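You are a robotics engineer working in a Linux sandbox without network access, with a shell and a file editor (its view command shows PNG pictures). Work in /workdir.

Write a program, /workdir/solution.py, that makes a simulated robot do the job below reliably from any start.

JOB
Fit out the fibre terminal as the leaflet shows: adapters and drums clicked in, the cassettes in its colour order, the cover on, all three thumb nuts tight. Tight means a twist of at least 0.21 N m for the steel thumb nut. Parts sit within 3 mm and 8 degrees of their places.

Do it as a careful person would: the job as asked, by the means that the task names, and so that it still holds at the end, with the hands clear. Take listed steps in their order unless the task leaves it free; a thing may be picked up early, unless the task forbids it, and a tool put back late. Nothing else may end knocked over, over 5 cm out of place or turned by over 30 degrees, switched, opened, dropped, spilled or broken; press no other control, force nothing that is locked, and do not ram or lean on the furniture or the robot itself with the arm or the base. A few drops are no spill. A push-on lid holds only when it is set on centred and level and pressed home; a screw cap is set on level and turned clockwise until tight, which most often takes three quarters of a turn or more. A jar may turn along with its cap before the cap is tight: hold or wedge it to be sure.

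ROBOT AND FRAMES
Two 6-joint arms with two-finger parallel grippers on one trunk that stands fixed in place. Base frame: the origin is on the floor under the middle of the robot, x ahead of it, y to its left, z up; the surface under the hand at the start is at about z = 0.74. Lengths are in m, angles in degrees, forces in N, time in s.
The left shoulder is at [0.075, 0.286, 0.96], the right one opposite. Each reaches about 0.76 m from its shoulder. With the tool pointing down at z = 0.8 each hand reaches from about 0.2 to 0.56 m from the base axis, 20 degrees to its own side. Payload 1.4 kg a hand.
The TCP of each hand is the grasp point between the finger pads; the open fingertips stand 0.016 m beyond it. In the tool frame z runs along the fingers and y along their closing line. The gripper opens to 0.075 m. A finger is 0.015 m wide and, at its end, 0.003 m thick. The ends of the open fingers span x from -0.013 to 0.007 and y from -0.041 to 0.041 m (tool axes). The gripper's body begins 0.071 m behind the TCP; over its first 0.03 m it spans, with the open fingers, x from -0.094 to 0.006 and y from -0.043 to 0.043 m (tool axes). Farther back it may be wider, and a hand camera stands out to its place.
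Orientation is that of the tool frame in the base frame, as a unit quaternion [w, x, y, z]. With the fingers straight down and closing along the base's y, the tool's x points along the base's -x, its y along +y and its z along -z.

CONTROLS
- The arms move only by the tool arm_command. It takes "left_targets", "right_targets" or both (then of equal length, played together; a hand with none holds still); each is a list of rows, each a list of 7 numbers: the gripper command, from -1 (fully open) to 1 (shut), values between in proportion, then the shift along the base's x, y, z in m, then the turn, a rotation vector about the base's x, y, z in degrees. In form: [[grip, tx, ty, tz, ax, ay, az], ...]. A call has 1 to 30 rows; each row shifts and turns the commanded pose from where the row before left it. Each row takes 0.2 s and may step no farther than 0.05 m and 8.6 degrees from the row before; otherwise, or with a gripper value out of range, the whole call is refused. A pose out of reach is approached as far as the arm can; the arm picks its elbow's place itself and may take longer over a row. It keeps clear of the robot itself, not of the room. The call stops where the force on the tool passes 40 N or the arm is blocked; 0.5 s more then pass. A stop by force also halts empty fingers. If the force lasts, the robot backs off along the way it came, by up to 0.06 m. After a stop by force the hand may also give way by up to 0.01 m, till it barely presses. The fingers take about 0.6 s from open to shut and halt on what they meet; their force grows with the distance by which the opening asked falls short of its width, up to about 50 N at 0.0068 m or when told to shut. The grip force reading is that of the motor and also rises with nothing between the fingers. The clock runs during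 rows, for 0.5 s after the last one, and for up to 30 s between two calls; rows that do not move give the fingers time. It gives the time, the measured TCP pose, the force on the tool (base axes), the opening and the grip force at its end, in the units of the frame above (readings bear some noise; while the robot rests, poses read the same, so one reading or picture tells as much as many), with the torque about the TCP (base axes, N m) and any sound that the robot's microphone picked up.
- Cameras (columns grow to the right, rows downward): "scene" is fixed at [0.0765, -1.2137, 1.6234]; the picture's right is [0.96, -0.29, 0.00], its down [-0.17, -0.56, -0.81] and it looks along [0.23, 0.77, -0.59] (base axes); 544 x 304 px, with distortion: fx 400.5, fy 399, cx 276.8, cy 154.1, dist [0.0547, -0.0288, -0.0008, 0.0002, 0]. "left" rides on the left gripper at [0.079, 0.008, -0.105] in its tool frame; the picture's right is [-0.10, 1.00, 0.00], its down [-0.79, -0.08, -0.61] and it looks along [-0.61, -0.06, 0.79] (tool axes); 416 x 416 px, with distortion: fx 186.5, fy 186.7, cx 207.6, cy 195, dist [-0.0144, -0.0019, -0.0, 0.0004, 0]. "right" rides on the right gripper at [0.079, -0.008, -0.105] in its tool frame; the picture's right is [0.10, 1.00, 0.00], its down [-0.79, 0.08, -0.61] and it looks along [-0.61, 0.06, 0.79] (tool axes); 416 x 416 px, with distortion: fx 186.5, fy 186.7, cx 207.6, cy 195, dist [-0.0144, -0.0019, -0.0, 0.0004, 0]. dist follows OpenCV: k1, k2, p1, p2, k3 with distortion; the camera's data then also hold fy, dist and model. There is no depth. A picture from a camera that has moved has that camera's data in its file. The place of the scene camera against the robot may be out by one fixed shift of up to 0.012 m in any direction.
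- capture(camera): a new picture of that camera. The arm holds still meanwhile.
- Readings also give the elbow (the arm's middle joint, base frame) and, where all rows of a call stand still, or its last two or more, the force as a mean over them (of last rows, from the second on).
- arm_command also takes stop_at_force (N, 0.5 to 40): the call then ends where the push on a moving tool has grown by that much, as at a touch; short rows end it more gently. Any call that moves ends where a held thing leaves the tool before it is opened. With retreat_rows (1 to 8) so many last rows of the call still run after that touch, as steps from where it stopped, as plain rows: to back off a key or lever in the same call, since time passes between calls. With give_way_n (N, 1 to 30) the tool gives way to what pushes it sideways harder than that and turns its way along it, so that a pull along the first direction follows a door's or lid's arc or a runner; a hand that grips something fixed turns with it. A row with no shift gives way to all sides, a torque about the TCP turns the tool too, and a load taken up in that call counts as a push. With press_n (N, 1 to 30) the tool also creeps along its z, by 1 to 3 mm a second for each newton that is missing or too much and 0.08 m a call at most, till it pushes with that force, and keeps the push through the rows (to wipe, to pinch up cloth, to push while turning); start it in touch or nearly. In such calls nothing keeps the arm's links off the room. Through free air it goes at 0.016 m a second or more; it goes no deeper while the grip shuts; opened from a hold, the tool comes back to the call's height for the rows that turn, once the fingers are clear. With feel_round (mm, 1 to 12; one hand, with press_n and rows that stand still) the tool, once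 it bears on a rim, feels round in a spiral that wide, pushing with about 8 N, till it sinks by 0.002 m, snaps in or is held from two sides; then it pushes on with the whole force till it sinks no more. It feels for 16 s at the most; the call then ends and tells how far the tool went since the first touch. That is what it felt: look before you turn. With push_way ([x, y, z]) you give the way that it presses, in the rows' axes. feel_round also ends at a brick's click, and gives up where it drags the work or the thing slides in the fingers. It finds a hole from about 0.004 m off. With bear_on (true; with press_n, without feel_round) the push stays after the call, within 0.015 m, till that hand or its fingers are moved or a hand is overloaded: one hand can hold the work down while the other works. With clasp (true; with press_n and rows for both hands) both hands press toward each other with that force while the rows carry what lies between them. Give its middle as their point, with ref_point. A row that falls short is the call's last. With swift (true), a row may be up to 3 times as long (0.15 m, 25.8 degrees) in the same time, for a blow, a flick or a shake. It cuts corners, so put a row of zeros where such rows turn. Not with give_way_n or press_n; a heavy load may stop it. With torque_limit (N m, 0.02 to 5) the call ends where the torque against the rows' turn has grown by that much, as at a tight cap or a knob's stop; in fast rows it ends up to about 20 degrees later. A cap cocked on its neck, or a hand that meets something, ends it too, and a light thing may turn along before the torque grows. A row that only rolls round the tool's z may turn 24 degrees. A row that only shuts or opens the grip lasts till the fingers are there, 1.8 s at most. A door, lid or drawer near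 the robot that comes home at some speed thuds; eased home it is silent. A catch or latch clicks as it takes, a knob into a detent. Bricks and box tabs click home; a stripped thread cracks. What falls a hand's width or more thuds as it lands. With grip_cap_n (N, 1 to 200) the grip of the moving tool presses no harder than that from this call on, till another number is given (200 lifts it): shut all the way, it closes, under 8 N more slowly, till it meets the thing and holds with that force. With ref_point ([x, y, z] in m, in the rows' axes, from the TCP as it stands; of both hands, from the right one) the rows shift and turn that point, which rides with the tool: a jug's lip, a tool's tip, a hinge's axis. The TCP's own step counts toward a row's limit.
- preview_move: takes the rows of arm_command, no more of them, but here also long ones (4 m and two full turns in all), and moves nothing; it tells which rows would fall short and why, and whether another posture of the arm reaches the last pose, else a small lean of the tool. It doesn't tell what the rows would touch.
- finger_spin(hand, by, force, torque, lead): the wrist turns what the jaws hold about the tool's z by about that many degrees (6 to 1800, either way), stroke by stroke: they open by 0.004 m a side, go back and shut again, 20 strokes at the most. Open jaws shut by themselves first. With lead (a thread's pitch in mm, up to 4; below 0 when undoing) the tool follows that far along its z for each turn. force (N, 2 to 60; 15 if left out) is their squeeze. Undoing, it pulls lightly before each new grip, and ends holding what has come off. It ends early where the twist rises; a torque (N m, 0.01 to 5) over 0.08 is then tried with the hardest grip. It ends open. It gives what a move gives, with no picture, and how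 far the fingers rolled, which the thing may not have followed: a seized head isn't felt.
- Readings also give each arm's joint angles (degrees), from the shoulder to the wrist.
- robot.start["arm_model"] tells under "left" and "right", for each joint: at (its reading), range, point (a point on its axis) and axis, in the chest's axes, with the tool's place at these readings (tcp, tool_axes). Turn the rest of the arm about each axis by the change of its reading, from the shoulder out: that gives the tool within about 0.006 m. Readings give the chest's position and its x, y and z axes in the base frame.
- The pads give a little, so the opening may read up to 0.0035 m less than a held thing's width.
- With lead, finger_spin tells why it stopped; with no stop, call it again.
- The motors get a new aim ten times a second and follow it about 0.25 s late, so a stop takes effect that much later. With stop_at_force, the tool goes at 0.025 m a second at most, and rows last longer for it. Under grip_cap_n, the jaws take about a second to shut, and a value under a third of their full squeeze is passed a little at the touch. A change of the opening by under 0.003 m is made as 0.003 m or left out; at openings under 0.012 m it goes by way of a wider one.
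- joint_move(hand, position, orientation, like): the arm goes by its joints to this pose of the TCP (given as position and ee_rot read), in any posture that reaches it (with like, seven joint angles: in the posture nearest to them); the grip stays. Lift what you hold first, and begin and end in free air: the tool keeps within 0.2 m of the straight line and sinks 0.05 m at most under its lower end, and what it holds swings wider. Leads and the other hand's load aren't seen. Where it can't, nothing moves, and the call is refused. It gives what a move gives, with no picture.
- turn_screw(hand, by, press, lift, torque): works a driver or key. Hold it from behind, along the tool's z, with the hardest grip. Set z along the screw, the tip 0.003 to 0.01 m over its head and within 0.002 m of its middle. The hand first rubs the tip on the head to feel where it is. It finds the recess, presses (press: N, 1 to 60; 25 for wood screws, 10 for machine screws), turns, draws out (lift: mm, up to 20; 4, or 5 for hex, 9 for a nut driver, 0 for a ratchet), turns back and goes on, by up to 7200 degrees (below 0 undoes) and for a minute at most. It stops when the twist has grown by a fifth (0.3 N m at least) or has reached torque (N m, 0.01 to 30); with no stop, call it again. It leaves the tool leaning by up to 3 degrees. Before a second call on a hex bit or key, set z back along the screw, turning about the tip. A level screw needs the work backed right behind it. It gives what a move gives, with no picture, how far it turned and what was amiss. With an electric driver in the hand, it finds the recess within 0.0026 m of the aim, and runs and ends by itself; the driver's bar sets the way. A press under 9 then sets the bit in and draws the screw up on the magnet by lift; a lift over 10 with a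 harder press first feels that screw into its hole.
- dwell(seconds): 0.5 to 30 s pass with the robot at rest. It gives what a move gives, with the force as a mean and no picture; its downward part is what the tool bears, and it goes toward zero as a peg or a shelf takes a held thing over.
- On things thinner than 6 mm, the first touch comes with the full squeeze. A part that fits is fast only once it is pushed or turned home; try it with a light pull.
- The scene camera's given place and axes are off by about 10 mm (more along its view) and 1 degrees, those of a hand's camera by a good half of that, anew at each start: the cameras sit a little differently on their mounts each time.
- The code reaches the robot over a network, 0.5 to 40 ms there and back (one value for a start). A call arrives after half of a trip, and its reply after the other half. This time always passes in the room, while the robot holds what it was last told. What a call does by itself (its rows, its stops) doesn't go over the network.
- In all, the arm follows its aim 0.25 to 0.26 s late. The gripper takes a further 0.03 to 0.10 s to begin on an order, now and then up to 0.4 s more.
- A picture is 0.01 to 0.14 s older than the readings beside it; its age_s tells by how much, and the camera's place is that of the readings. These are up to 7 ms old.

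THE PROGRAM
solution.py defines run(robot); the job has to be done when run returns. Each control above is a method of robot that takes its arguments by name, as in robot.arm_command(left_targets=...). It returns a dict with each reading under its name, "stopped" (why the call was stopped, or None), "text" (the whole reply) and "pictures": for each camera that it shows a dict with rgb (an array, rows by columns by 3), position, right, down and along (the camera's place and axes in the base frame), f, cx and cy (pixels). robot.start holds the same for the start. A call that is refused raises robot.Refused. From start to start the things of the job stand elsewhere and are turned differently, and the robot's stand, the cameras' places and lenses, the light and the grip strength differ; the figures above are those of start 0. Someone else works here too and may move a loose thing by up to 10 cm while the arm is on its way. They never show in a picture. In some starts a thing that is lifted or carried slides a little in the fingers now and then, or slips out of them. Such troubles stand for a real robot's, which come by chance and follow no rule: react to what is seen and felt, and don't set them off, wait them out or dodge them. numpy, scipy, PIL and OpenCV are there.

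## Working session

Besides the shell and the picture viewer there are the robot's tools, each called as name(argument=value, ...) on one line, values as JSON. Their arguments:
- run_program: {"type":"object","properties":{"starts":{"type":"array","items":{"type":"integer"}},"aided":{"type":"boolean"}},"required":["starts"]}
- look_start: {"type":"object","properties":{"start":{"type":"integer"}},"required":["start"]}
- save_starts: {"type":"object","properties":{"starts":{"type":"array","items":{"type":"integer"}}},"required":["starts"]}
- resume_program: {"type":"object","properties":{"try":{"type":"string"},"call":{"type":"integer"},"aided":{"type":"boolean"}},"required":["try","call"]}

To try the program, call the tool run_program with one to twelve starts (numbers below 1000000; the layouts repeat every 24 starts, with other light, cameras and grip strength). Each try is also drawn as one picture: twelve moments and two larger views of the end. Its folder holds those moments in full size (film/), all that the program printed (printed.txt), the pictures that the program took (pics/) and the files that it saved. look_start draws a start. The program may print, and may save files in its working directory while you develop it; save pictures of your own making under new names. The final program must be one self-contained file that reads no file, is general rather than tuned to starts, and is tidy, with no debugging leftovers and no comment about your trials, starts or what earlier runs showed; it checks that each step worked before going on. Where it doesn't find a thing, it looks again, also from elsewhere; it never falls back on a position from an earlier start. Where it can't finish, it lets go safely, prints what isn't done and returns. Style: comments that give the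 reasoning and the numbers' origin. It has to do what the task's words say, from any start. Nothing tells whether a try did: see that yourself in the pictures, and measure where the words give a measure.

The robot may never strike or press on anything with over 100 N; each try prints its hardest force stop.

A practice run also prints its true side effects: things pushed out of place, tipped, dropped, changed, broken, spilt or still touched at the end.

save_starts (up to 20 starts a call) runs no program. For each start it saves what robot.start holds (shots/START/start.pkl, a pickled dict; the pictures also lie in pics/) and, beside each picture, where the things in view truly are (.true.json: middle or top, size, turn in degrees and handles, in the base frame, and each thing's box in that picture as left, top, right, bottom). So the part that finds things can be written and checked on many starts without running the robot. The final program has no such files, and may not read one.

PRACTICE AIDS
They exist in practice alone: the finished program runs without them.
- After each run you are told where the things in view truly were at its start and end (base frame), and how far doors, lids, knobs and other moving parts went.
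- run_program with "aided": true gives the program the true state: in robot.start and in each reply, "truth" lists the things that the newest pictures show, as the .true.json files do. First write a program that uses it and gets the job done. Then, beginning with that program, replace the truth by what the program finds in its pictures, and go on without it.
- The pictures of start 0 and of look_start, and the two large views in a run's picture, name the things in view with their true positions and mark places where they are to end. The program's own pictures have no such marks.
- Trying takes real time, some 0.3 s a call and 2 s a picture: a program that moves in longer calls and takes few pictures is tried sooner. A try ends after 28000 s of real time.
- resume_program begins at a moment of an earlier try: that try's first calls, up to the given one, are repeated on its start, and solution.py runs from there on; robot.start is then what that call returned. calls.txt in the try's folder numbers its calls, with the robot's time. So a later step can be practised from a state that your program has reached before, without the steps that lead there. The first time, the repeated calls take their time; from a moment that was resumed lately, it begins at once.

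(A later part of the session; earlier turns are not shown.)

```bash
cd /workdir; cat src/g_hands*
```

```text
# ---------------------------------------------------------------- handling

Grip = namedtuple("Grip", "cost arm hold heading blockers")
GAPE, RELEASE = 14, 9  # how much wider than a part the jaws open to take it, and to leave it
# The jaws fix a part but for a slide between the pads and a pitch about their closing line.
# Spreads in level axes at the pads: for fitting a picture, and of what is likely to be the case.
BETWEEN_PADS = np.array([8, 0.4, 8, 0.5 * DEG, 15 * DEG, 1 * DEG])
AS_TAKEN = np.array([2, 0.5, 1, 0.3 * DEG, 1.2 * DEG, 0.5 * DEG])
AS_BEFORE = np.array([0.3, 0.2, 0.5, 0.2 * DEG, 1 * DEG, 0.2 * DEG])
SLID = np.array([2, 0.5, 6, 0.3 * DEG, 12 * DEG, 0.5 * DEG])
SEATED = np.array([0.4, 0.4, 5, 2 * DEG, 2 * DEG, 1 * DEG])
TIGHT = 0.38  # N m: the 0.21 asked for, and a margin for the joints' friction
ASIDES = (0, 0, 1.5, -1.5, 3, -3)  # of one landing after another
OVER_POSTS = 86  # a part's underside at this height clears all of the open housing


def tool_for(grip, pose):
    return pose @ flat(0, 0, grip.heading) @ grip.hold.pose


def tip_height(tool):
    return apply(tool, FINGERTIPS)[..., 2].min(-1)


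class Handling(Bench):
    """The motions: take, put down, fit, press, screw, rake and slide."""

    def __init__(self, robot):
        super().__init__(robot)
        self.lost = None  # the part that has just gone missing
        self.housing_in_doubt = False
        self.taken_from = None  # where the part in hand lay
        self.engaged = None  # the seat that it has touched

    # ---- seeing what is at hand

    def refind(self, shot, thing, reach):
        """Take a loose part's pose from this picture. One that is not there is forgotten."""
        if thing.fallen:
            pose, sureness = self.sight_fallen(shot, thing, reach)
        else:
            pose, sureness = self.sight(shot, thing.kind, thing.pose, reach, self.screens(thing))
        DEV('refind', thing.kind.name, DEV.six(step_to(thing.pose, pose)), sureness)  #dbg
        if sureness < SURE:
            self.disbelieve(thing, "is not where it was")
        thing.pose = pose

    def disbelieve(self, thing, why):
        self.mirages.append(thing)
        self.lose(thing, why)

    def lose_sight(self, thing, tumbled=False):
        self.forget(thing)
        self.lost = thing
        if tumbled or thing.fallen:
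            self.tumbled.add(thing.kind)

    def lose(self, thing, why, tumbled=False):
        self.lose_sight(thing, tumbled)
        raise Trouble(f"the {thing.kind.name} {why}")

    def refind_neighbours(self, shot, thing):
        """Places from different pictures disagree by up to 15 mm, too much for the fingers' room."""
        for other in self.loose + [self.strip]:
            if other is not thing and not other.fallen and other.gap(thing.kind, thing.pose[None])[0] < 45:
                pose, sureness = self.sight(shot, other.kind, other.pose, 14, self.screens(other))
                if sureness > SURE and apart(pose, thing.pose) > 15:
                    other.pose = pose
        if self.housing.gap(thing.kind, thing.pose[None])[0] < 45:
            pose = self.sight_housing(shot, 15)
            self.set_housing(self.housing.pose if pose is None else levelled(pose))
        if thing.kind is NUT and not thing.fallen and STRIP.beyond(self.strip.pose, thing.pose[:3, 3]) < 3:
            self.disbelieve(thing, "is only a screw of the strip")

    def check_grip(self, arm, shot):
        """Measure the held part, which may have slid in the fingers or out of them.
        False if the picture should show it and does not."""
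        if arm.opening < arm.hold.width - 7:
            self.dropped(arm)
        kind, fresh = arm.thing.kind, arm.seen is None
        core = apply(arm.load, kind.corners / 2 + kind.height / 4 * UP)
        if arm.thing.fallen or (not fresh and shot.shows(core, self.screens()).sum() < 0.7 * shot.shows(core).sum()):
            return True
        pads = frame([0, 0, 8], pointing(0, arm.hold.tilt * DEG).T)
        part = inverse(pads) @ (arm.grip if fresh else arm.seen)
        spread = [step_to(part, nudged(np.eye(4), step) @ part) for step in np.diag(BETWEEN_PADS)]

        def search(xs, zs, pitches):
            x, z, pitch = mesh(xs, zs, np.multiply(pitches, DEG))
            poses = shot.tool @ pads @ frame(np.c_[x, 0 * x, z], rot(1, pitch)) @ part
            pose, share = shot.search(kind.shape, poses, spread, tries=2)
            change = step_to(np.eye(4), inverse(shot.tool @ pads) @ pose @ inverse(part))
            return share - 0.006 * np.linalg.norm(change[:3]) - 0.002 * abs(change[4]) / DEG, change, pose

        near = search(span(4, 0.7) if fresh else [0], [0], [0])
        far = search(span(12, 1), span(10, 2), span(6, 1.5) if kind is COVER else span(24, 4))
        merit, change, pose = far if far[0] > near[0] + 0.05 else near
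        DEV.fit(shot, kind.name, pose, merit, 'grip')  #dbg
        if merit > 0.35:
            step = self.believed(change, kind, (inverse(pads) @ arm.mount)[:3, 3], AS_TAKEN if fresh else AS_BEFORE)
            DEV('grip', kind.name, arm.opening, DEV.six(change), near[0], far[0], '=>', DEV.six(step))  #dbg
            move = nudged(pads, step) @ inverse(pads)
            arm.grip, arm.seen = move @ arm.grip, inverse(shot.tool) @ pose if fresh else move @ arm.seen
        else:  #dbg
            DEV('grip unseen', kind.name, arm.opening, near[0], far[0])  #dbg
        arm.thing.pose = arm.load
        return merit > 0.35

    @staticmethod
    def believed(change, kind, sight, usual):
        """The likeliest true step behind one that a picture shows: a usual one or, once in twenty, a slide.

        A picture places a part to 0.5 mm across the line of sight; its distance and tilt
        it judges by the outline, and so the worse the smaller the part is.
        """
        noise = np.diag(np.repeat([0.5, 45 * DEG / kind.radius], 3) ** 2)
        noise[:3, :3] += np.outer(sight, sight) / (sight @ sight) * (0.5 + 70 / kind.radius) ** 2
        options = []
        for spread, odds in ((usual, 1), (SLID, 0.05)):
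            total = noise + np.diag(spread ** 2)
            pull = np.linalg.solve(total, change)
            options.append((change @ pull + np.linalg.slogdet(total)[1] - 2 * np.log(odds), spread ** 2 * pull))
        return min(options, key=lambda option: option[0])[1]

    def dropped(self, arm):
        thing = arm.thing
        thing.pose, arm.thing, arm.weight = arm.load, None, 0.0
        self.lose(thing, "has left the fingers", tumbled=True)

    def check_housing(self, shot, reach, others=()):
        """Take the housing's pose as this arm sees it, so that the arm's own errors drop out."""
        pose = self.sight_housing(shot, reach, others)
        if pose is None:
            self.housing_in_doubt = True
            raise Trouble("the housing is not where it was")
        self.set_housing(pose)

    def observe(self, arm, reach):
        """Measure the held part and the housing in one picture."""
        shot = self.look(arm)
        if not self.check_grip(arm, shot):
            raise Trouble(f"the {arm.thing.kind.name} does not sit well in the fingers")
        self.check_housing(shot, reach, [(arm.thing.kind.shape, arm.load)])
        DEV.truly(self, arm)  #dbg

    # ---- taking and putting down

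    def take(self, thing, grip):
        arm, hold, kind = grip.arm, grip.hold, thing.kind
        opening = min(hold.width + GAPE, WIDEST)
        near = kind.height - hold.tip + 5
        self.travel(arm, raised(tool_for(grip, thing.pose), near + 40), opening)
        for reach in (24, 6):
            shot, before = self.look(arm), thing.pose
            self.refind(shot, thing, reach)
            if reach > 6:
                self.refind_neighbours(shot, thing)
            # A round part, or one turned by half a turn, may come back with another heading.
            grip = grip._replace(heading=grip.heading + self.same_heading(kind, before, thing.pose))
            tool = tool_for(grip, thing.pose)
            if arm.leeway(tool) < -4 or self.clearance(arm, tool[None], opening, self.obstacles(), thing)[0] < -2:
                raise Trouble(f"the {kind.name} cannot be taken as planned")
            arm.settle(raised(tool, near), (1.5, 1.5, 2.5), 3)
        # The fingertips feel for the table, or the cover's top, which pictures place less well.
        ground = thing.pose[2, 3] + LID if kind is COVER else FLOOR * thing.aboard
        sunk, error = raised(tool, ground - tip_height(tool)), 0
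        if tip_height(tool) < ground + 25 and self.clearance(arm, sunk[None], opening, self.obstacles(thing))[0] > -1:
            arm.touch(raised(sunk, -1))
            error = np.clip(tip_height(arm.tool) - ground + 0.5, -7, 7)
        if tool[2, 3] - sunk[2, 3] > 0.5:
            arm.settle(raised(tool, error), (2, 2, 1), 3)
        part = raised(thing.pose @ flat(0, 0, grip.heading), error)
        self.grasp(arm, thing, hold, part)
        DEV('took', kind.name, 'error', error, arm.opening, DEV.six(step_to(inverse(hold.pose), arm.grip)))  #dbg
        self.lift(arm)
        if not self.check_grip(arm, self.look(arm)):
            raise Trouble(f"the {kind.name} does not sit well in the fingers")

    def lift(self, arm):
        """Raise a part by 35 mm. The soft arm trails by up to 10; with the housing in tow, by 25."""
        start = arm.goal
        with contextlib.suppress(Stopped):
            arm.line(raised(start, 35))
        DEV('lifted', arm.thing.kind.name, arm.tool[2, 3] - start[2, 3])  #dbg
        if arm.tool[2, 3] - start[2, 3] < 17:
            thing, self.housing_in_doubt = arm.thing, True
            arm.touch(start, 0)
            self.let_go(arm)
            self.disbelieve(thing, "does not come free")

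    @staticmethod
    def same_heading(kind, before, after):
        turn = yaw_of(before) - yaw_of(after)
        return turn if kind.round else np.pi * np.round(turn / np.pi)

    def grasp(self, arm, thing, hold, part):
        """Shut the jaws on a part at this pose. They centre it and turn it square to them."""
        arm.jaws(SHUT, grip_cap_n=200)
        if abs(arm.opening - hold.width + 1) > hold.slack:
            arm.jaws(hold.width + GAPE)
            arm.line(raised(arm.goal, 40))
            self.disbelieve(thing, "was not gripped properly")
        ideal = inverse(hold.pose)
        free = [0, 1, 1, 1, 0, 0] if hold.turn else [1, 0, 1, 0, 1, 0]
        arm.grip = nudged(ideal, step_to(ideal, inverse(arm.tool) @ part) * free)
        if thing.fallen:
            hold.release.width, arm.grip = arm.opening + 1, inverse(hold.release.pose)
        arm.thing, arm.hold, arm.seen, thing.held, thing.aboard = thing, hold.release, None, True, False
        arm.weight = 2.0 * (thing.kind is COVER)
        self.taken_from, self.engaged = levelled(part), None

    def let_go(self, arm, seat=None):
        """Open, on the table or on a seat, and rise clear of the part."""
        thing, arm.weight = arm.thing, 0.0
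        thing.pose, thing.held, arm.thing = levelled(arm.load), False, None
        if seat:
            self.assign(seat, thing)
        arm.jaws(arm.hold.width + (RELEASE if seat else GAPE))
        arm.line(raised(arm.goal, max(thing.kind.height - arm.hold.tip, 0) + 35))

    def put(self, arm, pose):
        """Stand the held part on the table."""
        thing = arm.thing
        self.travel(arm, raised(pose @ inverse(arm.grip), 45))
        self.check_grip(arm, self.look(arm))
        tool = pose @ inverse(arm.grip)
        arm.settle(raised(tool, 12), (3, 3, 3), 2)
        arm.touch(raised(tool, -2), 2)
        self.let_go(arm)
        if thing.fallen:
            return self.lose_sight(thing)
        self.refind(self.look(arm), thing, 12)

    # ---- fitting

    def place_of(self, seat, heading):
        return self.housing.pose @ seat.pose @ flat(0, 0, heading)

    def over(self, seat, grip, height=0.0):
        """The tool pose that has the held part so high over its seat."""
        return raised(self.place_of(seat, grip.heading) @ inverse(grip.arm.grip), height)

    def offset(self, seat, grip):
        return step_to(self.place_of(seat, grip.heading), grip.arm.load)

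    def bring(self, seat, grip):
        """Carry the held part to above the housing, and check that it can go down from there."""
        arm, high = grip.arm, max(OVER_POSTS - seat.pose[2, 3], seat.depth + 22)
        self.travel(arm, self.over(seat, grip, high))
        self.observe(arm, 15)
        tool = self.over(seat, grip)
        room = self.clearance(arm, tool[None], arm.hold.width + RELEASE, self.obstacles())[0]
        if arm.leeway(tool) < 0 or room < -2.5:
            DEV('cannot', arm.leeway(tool), room)  #dbg
            raise Trouble(f"the {seat.name} cannot be fitted as it is held")
        arm.settle(self.over(seat, grip, high - 8), (2, 2, 3), 2)

    def land(self, seat, grip, aside=0.0):
        """Measure again from just above the guides, and set the part on them, so far aside
        along the tool's x, which pictures judge least well."""
        def tool(height):
            return self.over(seat, grip, seat.depth + height) @ frame([aside, 0, 0])

        grip.arm.settle(tool(6), tries=2)
        self.observe(grip.arm, 5)
        grip.arm.settle(tool(5), tries=2)
        self.engaged = seat
        grip.arm.touch(tool(-3), 2 if seat.kind is NUT else 3)
        DEV('landed', DEV.six(self.offset(seat, grip)), 'depth', seat.depth)  #dbg

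    def fit(self, seat, grip):
        """Bring the held part to its seat, ease it into the guides, and press it home."""
        arm = grip.arm

        def height():
            return self.offset(seat, grip)[2]

        self.bring(seat, grip)
        entered = max(seat.depth - 5.5, 2.5)
        for aside in ASIDES:
            self.land(seat, grip, aside)
            for force, sense in ((1.5, 1), (2.2, -1), (2.9, 1)):
                if height() > entered:
                    tool = self.over(seat, grip, min(height(), seat.depth) - 3) @ frame([aside, 0, 0])
                    self.wiggle(arm, tool, force, sense)
                    DEV('wiggled', DEV.six(self.offset(seat, grip)))  #dbg
            if height() <= entered:
                # So far down, a part is either in its guides or 9 mm or more beside them.
                self.observe(arm, 2.5)
                DEV('inside', DEV.six(self.offset(seat, grip)))  #dbg
                if height() <= entered + 1.5 and np.hypot(*self.offset(seat, grip)[:2]) < 6.5:
                    break
        else:
            raise Trouble(f"the {seat.name} does not enter its guides")
        # The guides now tell the part's place better than any picture.
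        middle = apply(self.place_of(seat, grip.heading), height() * UP)
        arm.grip = inverse(arm.tool) @ frame(middle, arm.load[:3, :3])
        arm.touch(self.over(seat, grip))
        if height() > 3.5 and seat.push:
            self.wiggle(arm, self.over(seat, grip, -4), 2.5, 1)
        clicked = self.press(arm, self.over(seat, grip), seat.push)
        self.let_go(arm, seat)
        self.inspect(arm, seat)
        seat.fast = seat.fast and clicked

    def wiggle(self, arm, tool, force, sense):
        """Push down with 3 N while a sideways force goes round twice and the part turns a
        little to and fro. This overcomes friction, and the guides' bevels do the rest."""
        centre = frame((tool @ arm.grip)[:3, 3])
        aims = []
        for i, way in enumerate(np.tile(circle(6)[::sense], (2, 1))):
            turn = 0 if arm.thing.kind.round else np.sin(i * np.pi / 2) * min(1.5 * DEG, 1.5 / arm.thing.kind.radius)
            aims.append(arm.aim_for(centre @ flat(0, 0, turn) @ inverse(centre) @ tool, force * way - 3 * UP))
        arm.goal = tool
        arm.play(aims + [arm.aim_for(tool, -3 * UP)])

    def press(self, arm, tool, push):
        """Press with the given force or, without one, harder and harder till it clicks."""
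        arm.heard, arm.goal = "", tool
        try:
            for force in [push] if push else (15, 21, 26, 30, 34, 37):
                arm.line(tool, force, stride=12)
                DEV('push', force, (arm.tool - tool)[:3, 3], arm.force, arm.heard)  #dbg
                if "snap" in arm.heard:
                    break
            arm.line(tool, 1.5, stride=25)
        except Trouble as trouble:
            DEV('press stopped', trouble, arm.heard)  #dbg
            if arm.thing and arm.opening < arm.hold.width - 7:
                self.dropped(arm)
        return bool(push) or "snap" in arm.heard

    def on_seat(self, shot, seat):
        """How far off its seat a picture shows a part, and the share of its edges that agree."""
        thing = seat.thing
        others = self.screens(thing) + [(HOUSING.shape, self.housing.pose)]
        heights = np.arange(-1, seat.depth + 2)[:, None]
        pose, share = shot.search(seat.kind.shape, raised(thing.pose, heights), SEATED, others)
        DEV.fit(shot, seat.kind.name, pose, share, 'seated')  #dbg
        return step_to(thing.pose, pose), share

    def inspect(self, arm, seat):
        """Check that a part sits on its seat, if need be from two more sides; it is fast if it is also right down.

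        Seated parts show over 0.6 of their edges, tipped ones under 0.45.
        """
        seat.fast, share = False, None
        for turn in (None, 50, -50):
            shot = self.look(arm) if turn is None else self.look_at(arm, seat.thing.pose[:3, 3], 190, turn)
            pose = self.sight_housing(shot, 7.5 if turn is None else 15)
            if pose is not None:
                self.set_housing(pose)
                miss, share = self.on_seat(shot, seat)
                DEV('INSPECT', seat.name, DEV.six(miss), share)  #dbg
                self.set_housing(levelled(pose))
                if share > 0.53:
                    seat.fast = miss[2] < 2.5
                    return
        if share is None:
            self.housing_in_doubt = True
            raise Trouble("the housing is not where it was")
        self.lose(seat.thing, "is not on its seat", tumbled=True)

    def poke(self, seat, arm, tool):
        """Press a part home with the shut fingertips; tool is in the axes of the housing."""
        self.travel(arm, raised(self.housing.pose @ tool, OVER_POSTS - tip_height(tool)), 30)
        self.check_housing(self.look(arm), 15)
        arm.settle(raised(self.housing.pose @ tool, 25), (2, 2, 3), 2)
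        self.check_housing(self.look(arm), 5)
        arm.settle(raised(self.housing.pose @ tool, 10), opening=SHUT)
        arm.touch(self.housing.pose @ tool)
        clicked = self.press(arm, self.housing.pose @ tool, seat.push)
        arm.line(raised(arm.goal, 40), opening=60)
        self.inspect(arm, seat)
        return clicked

    # ---- thumb nuts

    def stroke(self, seat, grip):
        """The headings about the grip's own that are in reach and clear, in clockwise order."""
        headings = grip.heading - span(105, 7.5) * DEG
        tools = self.place_of(seat, headings) @ grip.hold.pose
        room = self.clearance(grip.arm, tools, grip.hold.width + GAPE, self.obstacles(seat.thing))
        bad = (grip.arm.leeway(tools) < 6) | (room < -0.5)
        middle = len(headings) // 2
        bad[middle - 3:middle + 4] = False
        runs = np.cumsum(bad)
        DEV('stroke', headings[(runs == runs[middle]) & ~bad][[0, -1]] / DEG, grip.heading / DEG, grip.hold.tilt)  #dbg
        return headings[(runs == runs[middle]) & ~bad]

    def twirl(self, seat, arm, headings, pose, down=0.0, **options):
        """Turn the whole hand about the stud; pose is the tool's on the seat, at heading zero."""
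        tools = self.place_of(seat, headings) @ pose
        arm.goal = tools[-1]
        arm.play([arm.aim_for(tool, -down * UP) for tool in tools], **options)

    def start_thread(self, seat, grip):
        """Set the held nut on its stud and turn it till a light pull no longer lifts it off."""
        arm, headings = grip.arm, self.stroke(seat, grip)[-16:]
        first, last = grip._replace(heading=headings[0]), grip._replace(heading=headings[-1])
        self.bring(seat, first)
        for aside in ASIDES:
            self.land(seat, first, aside)
            pose = frame([0, 0, seat.depth - 3]) @ inverse(arm.grip) @ frame([aside, 0, 0])
            self.wiggle(arm, self.place_of(seat, headings[0]) @ pose, 1.2, 1)
            self.twirl(seat, arm, headings, pose, 3)
            DEV('turned', DEV.six(self.offset(seat, last)))  #dbg
            # Asking for 14 mm more pulls with 4 N at most, which is less than the housing weighs.
            arm.line(self.over(seat, last, seat.depth + 14))
            self.observe(arm, 5)
            DEV('pulled', DEV.six(self.offset(seat, last)), arm.force, arm.wrench[:3])  #dbg
            if self.offset(seat, last)[2] < seat.depth + 3:
                break
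            self.twirl(seat, arm, headings[::-1], raised(pose, 17))
        else:
            raise Trouble(f"the {seat.name} does not take its thread")
        arm.touch(self.over(seat, last, seat.depth - 2), 0)
        self.let_go(arm, seat)
        seat.turns = THREAD

    def screw(self, seat, grip):
        """Run a nut down, and tighten it.

        On the way down the jaws squeeze so lightly that they slip when the nut arrives.
        """
        arm, hold = grip.arm, grip.hold
        headings, pose, wide = self.stroke(seat, grip), raised(hold.pose, 2), hold.width + 12

        def surround(heading):
            self.travel(arm, raised(self.place_of(seat, heading) @ pose, 40), wide)
            self.follow_nut(self.look(arm), seat, 15)
            arm.settle(self.place_of(seat, heading) @ pose, (1.5, 1.5, 2), 3)

        def turn(headings, squeeze, torque, down=0.0):
            """Whether the twist grew by so much (N m) on the way."""
            arm.jaws(SHUT, grip_cap_n=squeeze)
            if abs(arm.opening - hold.width + 1) > 5:
                arm.jaws(wide)
                self.lose(seat.thing, "is not on its stud", tumbled=True)
            try:
                if down:
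                    arm.line(arm.goal, down, stride=12)
                self.twirl(seat, arm, headings, pose, down, torque_limit=torque)
                if down:
                    arm.line(arm.goal, stride=12)
            except Stopped as stop:
                DEV('turn stopped', stop, yaw_of(inverse(self.place_of(seat, headings[0]) @ pose) @ arm.tool) / DEG)  #dbg
                return "torque" in str(stop)
            finally:
                DEV('turn', squeeze, arm.opening, arm.moment[2], arm.wrench[[0, 1, 2, 5]])  #dbg
                arm.jaws(wide)
            return False

        surround(headings[0])
        for _ in range(int(seat.turns * 2 * np.pi / np.ptp(headings)) + 1):
            turn(headings, 8, 0.15)
            seat.turns = max(seat.turns - np.ptp(headings) / (2 * np.pi), 0.5)
            if not arm.in_step:
                break
            self.twirl(seat, arm, headings[::-1], pose)
            self.follow_nut(self.look(arm), seat, 5)
        # One degree a row, or the late stop would add much to the twist. The push keeps
        # the housing from turning along.
        start = grip.heading + 15 * DEG
        surround(start)
        tight = turn(start - np.arange(30) * 1.0 * DEG, 200, TIGHT, 14)
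        DEV.nut(self, seat, grip, surround, turn, start, tight)  #dbg
        arm.line(raised(arm.goal, 35))
        self.inspect(arm, seat)
        # Pictures judge a nut's height to 3 mm only, so one that has twice been tight is taken to be down.
        seat.tries += tight
        seat.fast = tight and (seat.fast or seat.tries > 1)

    def follow_nut(self, shot, seat, reach):
        """The housing may creep under the strokes. Where too little of it shows, it
        will do that the nut is still seen on its place."""
        pose = self.sight_housing(shot, reach)
        if pose is not None:
            self.set_housing(pose)
            DEV('height', DEV.six(self.on_seat(shot, seat)[0])[2])  #dbg
        elif self.on_seat(shot, seat)[1] < 0.5:
            self.housing_in_doubt = True
            raise Trouble("the housing is not where it was")

    # ---- sliding things on the table

    def rake(self, thing, arm, tool, shift):
        """Press the shut fingertips on a part, and draw it along by so much."""
        self.travel(arm, raised(tool, 45), 50)
        point = apply(inverse(thing.pose), apply(tool, TIP[:3, 3]))
        shot, before = self.look(arm), thing.pose
        self.refind(shot, thing, 24)
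        self.refind_neighbours(shot, thing)
        after = thing.pose @ flat(0, 0, self.same_heading(thing.kind, before, thing.pose))
        tool = moved(tool, apply(after, point) - apply(before, point))
        if self.clearance(arm, raised(tool, 4)[None], SHUT, self.obstacles(thing))[0] < -2:
            raise Trouble(f"the {thing.kind.name} cannot be drawn as planned")
        arm.settle(raised(tool, 14), (2, 2, 3), 3, opening=SHUT)
        down = 7 if thing.kind is COVER else 3
        arm.touch(raised(tool, -1), down)
        length = np.linalg.norm(shift)
        tools = [moved(tool, shift * share - UP) for share in np.linspace(0, 1, int(length / 8) + 2)]
        arm.goal = tools[-1]
        # The table rubs with about half the load.
        arm.play([arm.aim_for(pose, down * (0.5 * shift / length - UP)) for pose in tools])
        DEV('raked', thing.kind.name, shift, DEV.six(step_to(arm.goal, arm.tool)))  #dbg
        arm.goal = arm.tool
        arm.line(raised(arm.goal, 45))
        thing.pose = moved(thing.pose, shift)
        self.lose_sight(thing)

    def slide(self, grip, path):
        """Take the housing by a wall and slide it through these poses."""
        arm = grip.arm
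        self.travel(arm, raised(tool_for(grip, self.housing.pose), OVER_POSTS - 16), grip.hold.width + 20)
        for reach, height in ((15, 26), (5, 0)):
            self.check_housing(self.look(arm), reach)
            if apart(self.housing.pose, path[0]) > 20:
                raise Trouble("the housing has moved")
            arm.settle(raised(tool_for(grip, self.housing.pose), height), (2, 2, 2), 3)
        arm.jaws(SHUT, grip_cap_n=200)
        held = inverse(self.housing.pose) @ arm.tool
        if arm.opening < grip.hold.width + 4:
            goal = path[-1]
            try:
                self.drag(arm, held, path)
                # The housing trails the soft arm, so the aim is set beyond by what is still missing.
                for _ in range(2):
                    now = levelled(arm.tool @ inverse(held))
                    DEV('slid', DEV.xyw(path[0]), DEV.xyw(path[-1]), DEV.xyw(now), arm.opening, arm.wrench)  #dbg
                    further = goal @ inverse(now) @ path[-1]
                    if 6 < misplaced(now, path[-1]) < 30 and arm.leeway(further @ held) > -5:
                        self.drag(arm, held, [goal, further])
                        goal = further
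            finally:
                self.set_housing(levelled(arm.tool @ inverse(held)))
            arm.goal = arm.tool
            arm.line(arm.goal)
        arm.jaws(grip.hold.width + 20)
        arm.line(raised(arm.goal, OVER_POSTS - 16))
        self.check_housing(self.look(arm), 25)
        self.set_housing(levelled(self.housing.pose))

    def drag(self, arm, held, path):
        """Friction at the housing's four corners, 4.5 N in all, is in part made up for in advance."""
        feet, aims = HOUSING.corners[::2], []
        for a, b in zip(path, path[1:]):
            ways = apply(b, feet) - apply(a, feet)
            forces = 2.5 / 4 * ways / (np.linalg.norm(ways, axis=1, keepdims=True) + 1)
            for pose in (between(a, b, share) for share in (1 / 3, 2 / 3, 1)):
                tool = raised(pose, self.housing.pose[2, 3]) @ held
                twist = np.cross(apply(pose, feet) - tool[:3, 3], forces)[:, 2].sum()
                aims.append(arm.aim_for(tool, forces.sum(0), twist))
        arm.play(aims)
```

```bash
cd /workdir; cat src/f_bench*
```

```text
# --------------------------------------------------------------- the bench

CROSSING = 112  # least height of a hand between places: the handle of the fitted cover is 90 high
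SURE = 0.57  # true sightings of a part from close by score over 0.6, chance fits under 0.55


def misplaced(A, B):
    """How far the housing's corners lie apart at two poses, or at one and each of many."""
    return np.linalg.norm(apply(A, HOUSING.corners) - apply(B, HOUSING.corners), axis=-1).max(-1)


class Thing:
    """A part, at a pose on the bench or on its seat in the housing, or a fixture.

    The pose of a fallen part is an upright stand-in with the same middle and top.
    """

    def __init__(self, kind, pose):
        self.kind, self.pose, self.seat = kind, pose, None
        self.held = False
        self.former = []  # poses that it was moved away from
        self.lie = None  # of a fallen part: its true pose in the stand-in's axes
        self.aboard = False  # whether it has fallen into the housing

    @property
    def fallen(self):
        return self.lie is not None

    def gap(self, kind, poses):
        """Room in plan view between this thing and one of that kind at each pose, up to 80 mm."""
        room = np.minimum(self.kind.beyond(self.pose, poses[:, :3, 3]) - kind.radius, 80)
        near = room < 80
        inside = room[near] + kind.radius - kind.half.min()
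        room[near] = np.minimum(kind.beyond(poses[near], apply(self.pose, self.kind.outline)).min(-1), inside)
        return np.minimum(room, 80)


class Bench:
    """What is known of the work place, and how the cameras find it out."""

    def __init__(self, robot):
        self.arms = [Arm(robot, name) for name in SHOULDERS]
        self.housing = Thing(HOUSING, flat(540, 0))  # only where to look first
        self.things = []
        self.mirages = []  # things that a closer look did not find
        self.tumbled = set()  # kinds of which the missing part may lie any way up
        self.fixtures = [Thing(TRUNK, np.eye(4))]
        self.strip = self.leaflet = self.table = None
        self.parked = set()
        self.surveys = 0

    @property
    def loose(self):
        return [thing for thing in self.things if not (thing.seat or thing.held or thing.aboard)]

    @property
    def missing(self):
        return [kind for kind in KINDS if sum(thing.kind is kind for thing in self.things) < kind.count]

    def set_housing(self, pose):
        for thing in self.things:
            if thing.seat or thing.aboard:
                thing.pose = pose @ (thing.seat.pose if thing.seat else inverse(self.housing.pose) @ thing.pose)
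        self.housing.pose = pose

    def assign(self, seat, thing):
        seat.thing, seat.fast, seat.tries = thing, False, 0
        thing.seat, thing.pose = seat, self.housing.pose @ seat.pose

    def forget(self, thing):
        self.things.remove(thing)
        if thing.seat:
            thing.seat.thing, thing.seat.fast = None, False

    def obstacles(self, *but):
        return [t for t in [self.housing] + self.things + self.fixtures if t not in but and not t.held]

    def screens(self, *but):
        """Things that may hide others from a camera."""
        return [(t.kind.shape, t.pose) for t in self.things if t not in but and not t.held and t.kind is not COVER]

    def on_table(self, kind, poses):
        """How far the footprint lies inside the table's edges at each pose."""
        corners = apply(poses, kind.outline if kind.round else kind.corners)[..., :2]
        return np.minimum(corners - self.table[0], self.table[1] - corners).min((-1, -2))

    def clearance(self, arm, poses, opening, obstacles, own=None):
        """The least room round the hand at each pose, beyond a margin, up to 8 mm.

        The margin is 1.5 mm at the fingertips and grows by 0.04 of the distance
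        from them, for a tool that leans two degrees more than it should. If the hand comes
        for a part of its own, nothing else may be between the jaws or hide it from the camera.
        """
        points = hand_points(opening, arm.mount)
        solid = len(points)
        if own:
            jaws = np.transpose(mesh((-5, 5), span(opening / 2, 4), [10]))
            points = np.vstack([points, jaws, np.linspace((0, 0, -8), arm.mount[:3, 3], 16)])
        margin = 1.5 + 0.04 * np.linalg.norm(points - TIP[:3, 3], axis=1)
        world = apply(poses, points)
        room = np.where(points[:, 2] < 0, world[..., 2], np.inf)
        for thing in obstacles:
            hull = thing.kind.hull
            if len(poses) and apart(poses, thing.pose).min() < hull.radius + 200:
                local = apply(inverse(thing.pose), world)
                near = ((local > hull.low - 15) & (local < hull.high + 15)).all(-1)
                near[:, solid:] &= thing is not own
                room[near] = np.minimum(room[near], hull.distance(local[near]))
        return np.minimum((room - margin).min(1), 8)

    # ---- moving a camera about

    def look(self, arm):
        return arm.look([(t.kind.hull if t.kind is COVER else t.kind.shape, t.pose) for t in self.obstacles()])

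    def travel(self, arm, goal, opening=None):
        """Take one hand to a pose, with the other out of its way."""
        for other in self.arms:
            if other is not arm:
                self.park(other)
        self.parked.discard(arm)
        # At the crossing height the leaflet has leant 40 mm back from its foot.
        fence = apply(self.leaflet.pose, LEAFLET.outline)[:, 0].min() + 20 if self.leaflet else np.inf
        arm.cross(goal, CROSSING, fence, opening)

    def park(self, arm):
        if arm not in self.parked:
            arm.cross(frame([270, 420 * arm.side, 230], pointing(25 * DEG * arm.side, 0)), CROSSING, np.inf)
            self.parked.add(arm)

    def vantages(self, arm, target, distances):
        """Poses that show the target from these distances, 16 degrees from the tool's z,
        in the half of the picture that the fingers leave free; also their tilts and rolls."""
        heading = np.arctan2(*(target - arm.shoulder)[1::-1])
        yaw, tilt, roll, distance = mesh(heading + span(30, 30) * DEG, np.arange(0, 41, 8) * DEG,
                                         span(90, 30) * DEG, distances)
        R = pointing(yaw, tilt, roll)
        sight = arm.mount[:3, 3] + np.outer(distance, [-np.sin(16 * DEG), 0, np.cos(16 * DEG)])
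        poses = frame(target - np.einsum("nij,nj->ni", R, sight), R)
        good = (arm.leeway(poses) > 5) & (poses[:, 2, 3] > CROSSING) & (poses[:, 1, 3] * arm.side > -170)
        good[good] = self.clearance(arm, raised(poses[good], -25), WIDEST, self.obstacles()) > 5
        return poses[good], tilt[good], roll[good]

    def look_at(self, arm, target, distance, turn=0.0):
        """A picture of the target from as steeply above as may be, with a roll near turn (degrees)."""
        poses, tilt, roll = self.vantages(arm, np.asarray(target, float), np.multiply(distance, [1, 1.2, 1.5, 1.9]))
        if not len(poses):
            raise Trouble(f"the {arm.name} camera cannot get a view")
        far = np.linalg.norm(poses[:, :3, 3] - target, axis=1)
        best = poses[np.argmin(tilt / DEG + 0.25 * abs(roll / DEG - turn) + 0.15 * far)]
        self.travel(arm, best, None if arm.thing else WIDEST)
        return self.look(arm)

    def nearest_arm(self, point):
        return min(self.arms, key=lambda arm: abs(arm.shoulder[1] - point[1]) + 80 * (arm in self.parked))

    # ---- the housing, and the arms' errors

    @property
    def covered(self):
        return any(thing.seat and thing.kind is COVER for thing in self.things)

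    def sight_housing(self, shot, reach, others=()):
        """The housing as this picture shows it near where it is expected, or None."""
        # The cover dims the housing's own edges, so under it the coloured parts are fitted too.
        inside = [thing for thing in self.things if self.covered and thing.seat and thing.seat.fast]
        shape = assembly(*(thing.seat for thing in inside))
        others = self.screens(*inside) + list(others)
        dimmed = 0.08 * (self.covered or any(arm.thing and arm.thing.kind is COVER for arm in self.arms))
        best = (None, 0)
        for reach in sorted({reach, 25}):
            pose, share = refind_housing(shot, self.housing.pose, reach, others, shape=shape)
            DEV.fit(shot, 'closed' if self.covered else 'housing', pose, share)  #dbg
            DEV('housing', DEV.six(step_to(self.housing.pose, pose)), share)  #dbg
            # A fit that barely moves the housing needs less evidence than one that does.
            moved_by = misplaced(pose, self.housing.pose)
            level = not self.table or (abs(pose[2, 3]) < 12 and pose[2, 2] > np.cos(3 * DEG))
            merit = level * (share + dimmed - (0.54 if moved_by < 7 else 0.63))
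            best = max(best, (pose, merit), key=lambda result: result[1])
            if merit > 0.14:
                break
        return best[0]

    def seek_housing(self, arm):
        """Look for the housing from one place after another; the picture and its pose in it."""
        for dx, dy, turn in ((0, 0, 0), (0, 0, -60), (-70, 50, 30), (70, -50, -30), (-70, -70, 0), (70, 70, 60)):
            shot = self.look_at(arm, self.housing.pose[:3, 3] + [dx, dy, 0], 360, turn * arm.side)
            pose = self.sight_housing(shot, 25)
            pose = find_housing(shot) if pose is None else pose
            if pose is not None:
                self.set_housing(levelled(pose))
                return shot, pose
        raise Trouble("the housing is not to be seen")

    def calibrate(self):
        """Find each arm's joint offsets from views of the housing in very different postures."""
        sightings = []
        for arm in self.arms:
            shot = Shot(arm.robot.start["pictures"][arm.name], arm)
            arm.balance = arm.balance * shot.white_balance()
            arm.find_fingers([shot])
        for arm in self.arms:
            shot, pose = self.seek_housing(arm)
            own = [(shot, inverse(shot.pose) @ pose)]
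            poses = self.vantages(arm, self.housing.pose[:3, 3], (270, 350))[0]
            angles = backward(arm.shoulder, poses)[0] * [3, 2, 2, 1.5, 1.5, 0.5]  # by their usual ranges
            chosen = [np.linalg.norm(angles - angles.mean(0), axis=1).argmax()]
            while len(chosen) < 7:
                chosen.append(np.linalg.norm(angles[:, None] - angles[chosen], axis=2).min(1).argmax())
            for i in sorted(chosen, key=lambda i: angles[i, 5] * arm.side):
                self.fit_arms(sightings + own)
                self.travel(arm, poses[i])
                shot = self.look(arm)
                pose = self.sight_housing(shot, 25)
                pose = find_housing(shot) if pose is None else pose
                if pose is not None:
                    own.append((shot, inverse(shot.pose) @ pose))
            arm.find_fingers([shot for shot, _ in own])
            sightings += own
        self.fit_arms(sightings)

    def fit_arms(self, sightings):
        """Joint offsets, camera leans and the housing's place that best explain the sightings.

        A sighting is good to about 1 mm and 0.25 degrees, and one far off counts for little.
        Offsets are expected within 3 degrees, a camera's lean about the fingertips within 0.4.
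        """
        def unpack(x):
            for arm, part in zip(self.arms, x[3:].reshape(2, 9)):
                arm.offsets, arm.lean = part[:6], part[6:]
            return flat(*x[:3])

        def misses(x):
            housing = unpack(x)
            steps = [step_to(housing, shot.arm.true_pose(shot.q) @ shot.arm.mount @ seen) for shot, seen in sightings]
            steps = np.array(steps) / np.repeat([1, 0.25 * DEG], 3)
            size = (steps ** 2).mean(1, keepdims=True) / 6 + 1e-9
            steps *= np.sqrt(np.log1p(size) / size)
            return np.r_[steps.ravel(), x[3:] / np.tile(np.repeat([3, 0.4], [6, 3]) * DEG, 2)]

        x = np.concatenate([self.housing.pose[:2, 3], [yaw_of(self.housing.pose)]]
                           + [np.r_[arm.offsets, arm.lean] for arm in self.arms])
        result = least_squares(misses, x, x_scale=np.r_[100, 100, np.ones(19)], method="lm", xtol=1e-4, ftol=1e-4)
        self.set_housing(unpack(result.x))
        DEV('fit_arms', len(sightings), result.x[:2], result.x[2:] / DEG, 'rms', np.sqrt((result.fun[:-18].reshape(-1, 6) ** 2).mean(1)))  #dbg

    # ---- the table and the loose parts

    def survey(self):
        """Pictures of the whole table. Each further survey takes them from other places."""
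        x, y, turn = ((0, 0, 0), (-50, 70, 60), (50, -60, -60), (0, 110, -30))[self.surveys % 4]
        self.surveys += 1
        places = ((500, 130), (340, 130), (340, 400), (500, 400), (660, 400), (660, 130))
        return [self.look_at(arm, [a + x, (b + y) * arm.side, 0], 330, turn)
                for arm in sorted(self.arms, key=lambda arm: arm in self.parked) for a, b in places]

    def map_table(self, shots):
        """Find the table's edges, the dark strip and the leaflet, steep views counting most."""
        xs, ys = np.arange(150, 1000, 3), np.arange(-800, 800, 3)

        def level(z):
            return np.stack(np.broadcast_arrays(xs[:, None], ys, z), -1)

        def share(colour, z):
            grid, votes, weights = level(z), 0, 1e-4
            for shot in shots:
                way = shot.pose[:3, 3] - grid
                weight = shot.shows(grid) * (way[..., 2] / np.linalg.norm(way, axis=-1)) ** 8
                votes = votes + weight * shot.sample(shot.pixels(grid), shot.colours[colour].astype(np.float32))
                weights = weights + weight
            return votes / weights

        bare = share("table", 0)
        front = xs[np.argmax(bare[:, abs(ys) < 450].mean(1) > 0.5)]
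        sides = ys[bare[(xs > front) & (xs < front + 450)].mean(0) > 0.5]
        self.table = [[front, sides.min()], [front + 640, sides.max()]]
        # The strip lies along the front edge, and the leaflet stands at the back. Unlike
        # the black parts, the strip is narrow; and nowhere along it does the table show.
        depth = (xs[:, None] - front) * (ys > sides.min() + 20) * (ys < sides.max() - 20)
        depth = depth * (HOUSING.beyond(self.housing.pose, level(0)) > 15)
        flanks = np.roll(bare, 6, 0) * np.roll(bare, -6, 0)
        narrow = share("black", STRIP.height) * (0.3 + flanks) + 0.5 * share("green", 17) - 1.5 * bare
        narrow = np.where((depth > 30) & (depth < 130), narrow, -1)
        self.strip = Thing(STRIP, best_oblong(narrow, xs, ys, STRIP.half - [0, 2], (6, 12), 90 + span(4, 1)))
        taken = (1 - 2 * bare) * (depth > 390) * (depth < 640)
        self.leaflet = Thing(LEAFLET, best_oblong(taken, xs, ys, LEAFLET.half - [5, 0], (0, 20), -90 + span(12, 1.5)))
        self.fixtures[1:] = [self.strip, self.leaflet]
        DEV('table', np.ravel(self.table), 'strip', DEV.xyw(self.strip.pose), 'leaflet', DEV.xyw(self.leaflet.pose))  #dbg

    def rests(self, kind, pose):
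        """How a part at about this pose may be lying: as it is or, if it is an adapter,
        flat on the table, flat across the strip, or leaning on the strip's end."""
        along, across, _ = (inverse(self.strip.pose) @ pose)[:3, 3]
        past_end = abs(along) - STRIP.half[0]
        if kind not in (SINGLE, TWIN) or abs(across) > 20 or past_end > 25:
            return [pose]
        square = yaw_of(pose) + wrapped(yaw_of(self.strip.pose) - yaw_of(pose), np.pi)
        rests = [flat(*pose[:2, 3], yaw, STRIP.height) for yaw in (yaw_of(pose), square) if past_end < 10]
        if past_end > -15:
            outward = np.sign(along * np.cos(square - yaw_of(self.strip.pose)))
            rests += [flat(*pose[:2, 3], square, 6) @ frame(R=rot(1, outward * tilt * DEG)) for tilt in (16, 25)]
        return rests + [levelled(pose)] * bool(past_end > 0)

    def sight(self, shot, kind, pose, reach, others, akin=True):
        """A loose part's pose in a picture, within reach of a guess, and how sure that is (up to 1).

        It is sought by its colours and, as glare may bleach them, then by its edges.
        """
        poses = around(pose, span(reach, max(2, reach / 10)), [0] if kind.round else span(reach / 2, 3))
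        found = self.sight_at(shot, kind, best_painted(shot, kind, poses, others, akin)[0], others, akin)
        if found[1] < SURE and reach > 5:
            pose = poses[shot.scan(kind.shape, poses, others).argmax()]
            found = max(found, self.sight_at(shot, kind, pose, others, akin), key=lambda result: result[1])
        return found

    def sight_at(self, shot, kind, pose, others, akin):
        results = []
        for rest in self.rests(kind, pose):
            level = rest[2, 2] > np.cos(8 * DEG)
            rest = slid_along_view(shot, pose, step_to(pose, rest))
            poses = around(rest, span(4, max(1, kind.radius / 80)), [0] if kind.round else span(min(8, 400 / kind.radius), 1.5))
            found, share = shot.search(kind.shape, poses, STANDING if level else LEANING, others)
            match = paint_match(shot, kind, found[None], others, akin)[0][0]
            DEV.fit(shot, kind.name, found, share, f'm{match:.2f}')  #dbg
            # The fit may have drifted along the view, and a round part's turn means nothing.
            found = slid_along_view(shot, found, np.r_[found[:3, :3].T @ UP * (rest - found)[2, 3], 0, 0, 0])
            found = frame(found[:3, 3], rest[:3, :3]) if kind.round else levelled(found, rest[2, 3]) if level else found
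            # Edges and colours should agree, but very good edges will do alone. The cover's are faint.
            share += 0.15 * (kind is COVER)
            results.append((found, np.clip(match + 0.1, share - 0.3, share) + 0.05 * level))
        return max(results, key=lambda result: result[1])

    def take_stock(self, shots):
        """Add the parts that these pictures show and that are not yet known.

        A true part shows in most of the pictures that have its place in view, though up to
        30 mm elsewhere; steep views count most.
        """
        def weight(shot, pose):
            return (1 + (apart(shot.pose, pose) / shot.pose[2, 3]) ** 2) ** -2

        def namesakes(pose):
            near = [min(spots[shot], key=lambda s: apart(s[1], pose), default=None) for shot in shots]
            return [(shot, s) for shot, s in zip(shots, near) if s and apart(s[1], pose) < 30]

        def support(pose):
            votes = {shot: match for shot, (match, _) in namesakes(pose)}
            views = [shot for shot in shots if shot in votes or paint_match(shot, kind, pose[None], screens)[1][0]]
            return np.average([votes.get(shot, 0) for shot in views] + [0], weights=[weight(s, pose) for s in views] + [0.1])

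        def claim(pose):
            for shot, taken in namesakes(pose):
                spots[shot] = [s for s in spots[shot] if s is not taken]

        def trust(pose):
            return 0.6 ** sum(t.kind is kind and apart(t.pose, pose) < 20 for t in self.mirages)

        # Upside down, a small part has much the same colours, so it is left to a closer search.
        for kind in (kind for kind in self.missing if kind not in self.tumbled or kind.radius > 40):
            known = [thing for thing in self.things if thing.kind is kind]
            screens = self.screens(*known) + [(HOUSING.shape, self.housing.pose)]
            spots = {shot: spot(shot, kind, 0, screens) for shot in shots}
            for thing in known:
                claim(thing.pose)
            found = []
            while len(found) < kind.count - len(known) + 2:
                rated = [(support(pose) * match ** 0.5 * trust(pose), weight(shot, pose), shot, pose)
                         for shot in shots for match, pose in spots[shot] if self.is_vacant(kind, pose)]
                score, _, shot, pose = max(rated, key=lambda r: r[0] * r[1] ** 0.3, default=(0, 0, 0, 0))
                if score < 0.25:
                    break
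                claim(pose)
                pose, sureness = self.sight(shot, kind, pose, 4, screens, akin=False)
                DEV.stock(kind, score, pose, sureness)  #dbg
                found += [(score * sureness, pose)] if sureness > 0.42 else []
            for _, pose in sorted(found, key=lambda f: -f[0]):
                if kind in self.missing and self.is_vacant(kind, pose):
                    self.things.append(Thing(kind, pose))

    def is_vacant(self, kind, pose):
        """Whether a part could lie here: on the table, and not in something else."""
        others = [t for t in self.obstacles() if t is not self.strip or kind not in (SINGLE, TWIN)]
        return self.on_table(kind, pose) > -15 and all(
            t.gap(kind, pose[None])[0] > -7 - kind.radius / 8 and t.kind.beyond(t.pose, pose[:3, 3]) > 6 for t in others)

    # ---- fallen parts

    def clues(self, shots, kind, but=None):
        """The first picture that shows the housing places it, and the others are brought into agreement."""
        sightings = [(shot, self.sight_housing(shot, 15)) for shot in shots if shot.shows(self.housing.pose[None, :3, 3])[0]]
        for i, (shot, pose) in enumerate(sighting for sighting in sightings if sighting[1] is not None):
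            self.set_housing(self.housing.pose if i else levelled(pose))
            shot.pose, shot.tool = self.housing.pose @ inverse(pose) @ [shot.pose, shot.tool]
        return [Clues(shot, kind, self.obstacles(but)) for shot in shots]

    def suspects(self, clues, place, reach, count):
        """Points within reach of a place where a fallen part may be, the likeliest first."""
        kind = clues[0].kind
        points = np.transpose(mesh(span(reach, 4), span(reach, 4), (8, 16, 26, 38, 52, 68, 84))) + place
        points = points[(points[:, :2] > self.table[0]).all(1) & (points[:, :2] < self.table[1]).all(1)]
        points = points[(points[:, 2] < 20) | (HOUSING.beyond(self.housing.pose, points) < 8)]
        points = points[LEAFLET.beyond(self.leaflet.pose, points) > -20]
        votes, views = np.sum([clue.votes(points) for clue in clues], 0)
        scores, found = votes / (views + 1) - points[:, 2] / 1500, []
        for mirage in (thing for thing in self.mirages if thing.kind is kind and thing.fallen):
            scores[apart(frame(points), mirage.pose) < 15] *= 0.6
        while len(found) < count and scores.max(initial=0) > 0.1:
            found.append(points[scores.argmax()])
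            DEV('suspect', found[-1], scores.max())  #dbg
            scores[np.linalg.norm((points - found[-1]) * [1, 1, 0.4], axis=1) < 8 + kind.radius] = 0
        return found

    def hunt(self, kind, place, shots):
        """The pose of a fallen part in pictures of a place from three sides, or None.

        Steel hardly stands out from the housing, but round parts are quick to try at many places.
        True finds are more than 0.5 sure in the two better pictures, chance fits less.
        """
        clues = self.clues(shots, kind)
        points = self.suspects(clues, place, 140, 14 if kind.round else 3)
        if not points:
            return None
        pose = best_lie(clues, points, all_attitudes(kind), max(6, 0.4 * kind.radius), self.housing.pose)
        DEV('lie', kind.name, DEV.xyw(pose), [round(float(clue.sureness(pose)), 2) for clue in clues])  #dbg
        return pose if np.mean(sorted(clue.sureness(pose) for clue in clues)[1:]) > 0.5 else None

    def sight_fallen(self, shot, thing, reach):
        """Like sight, for the stand-in of a fallen part."""
        clue, = self.clues([shot], thing.kind, thing)
        lie, offsets = thing.pose @ thing.lie, span(reach - 4, 10)
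        middle = apply(lie, thing.kind.middle)
        pose = best_lie([clue], middle + patch(offsets, offsets, 0), [lie[:3, :3]], 6, self.housing.pose)
        return moved(thing.pose, apply(pose, thing.kind.middle) - middle), clue.sureness(pose) + 0.12
```

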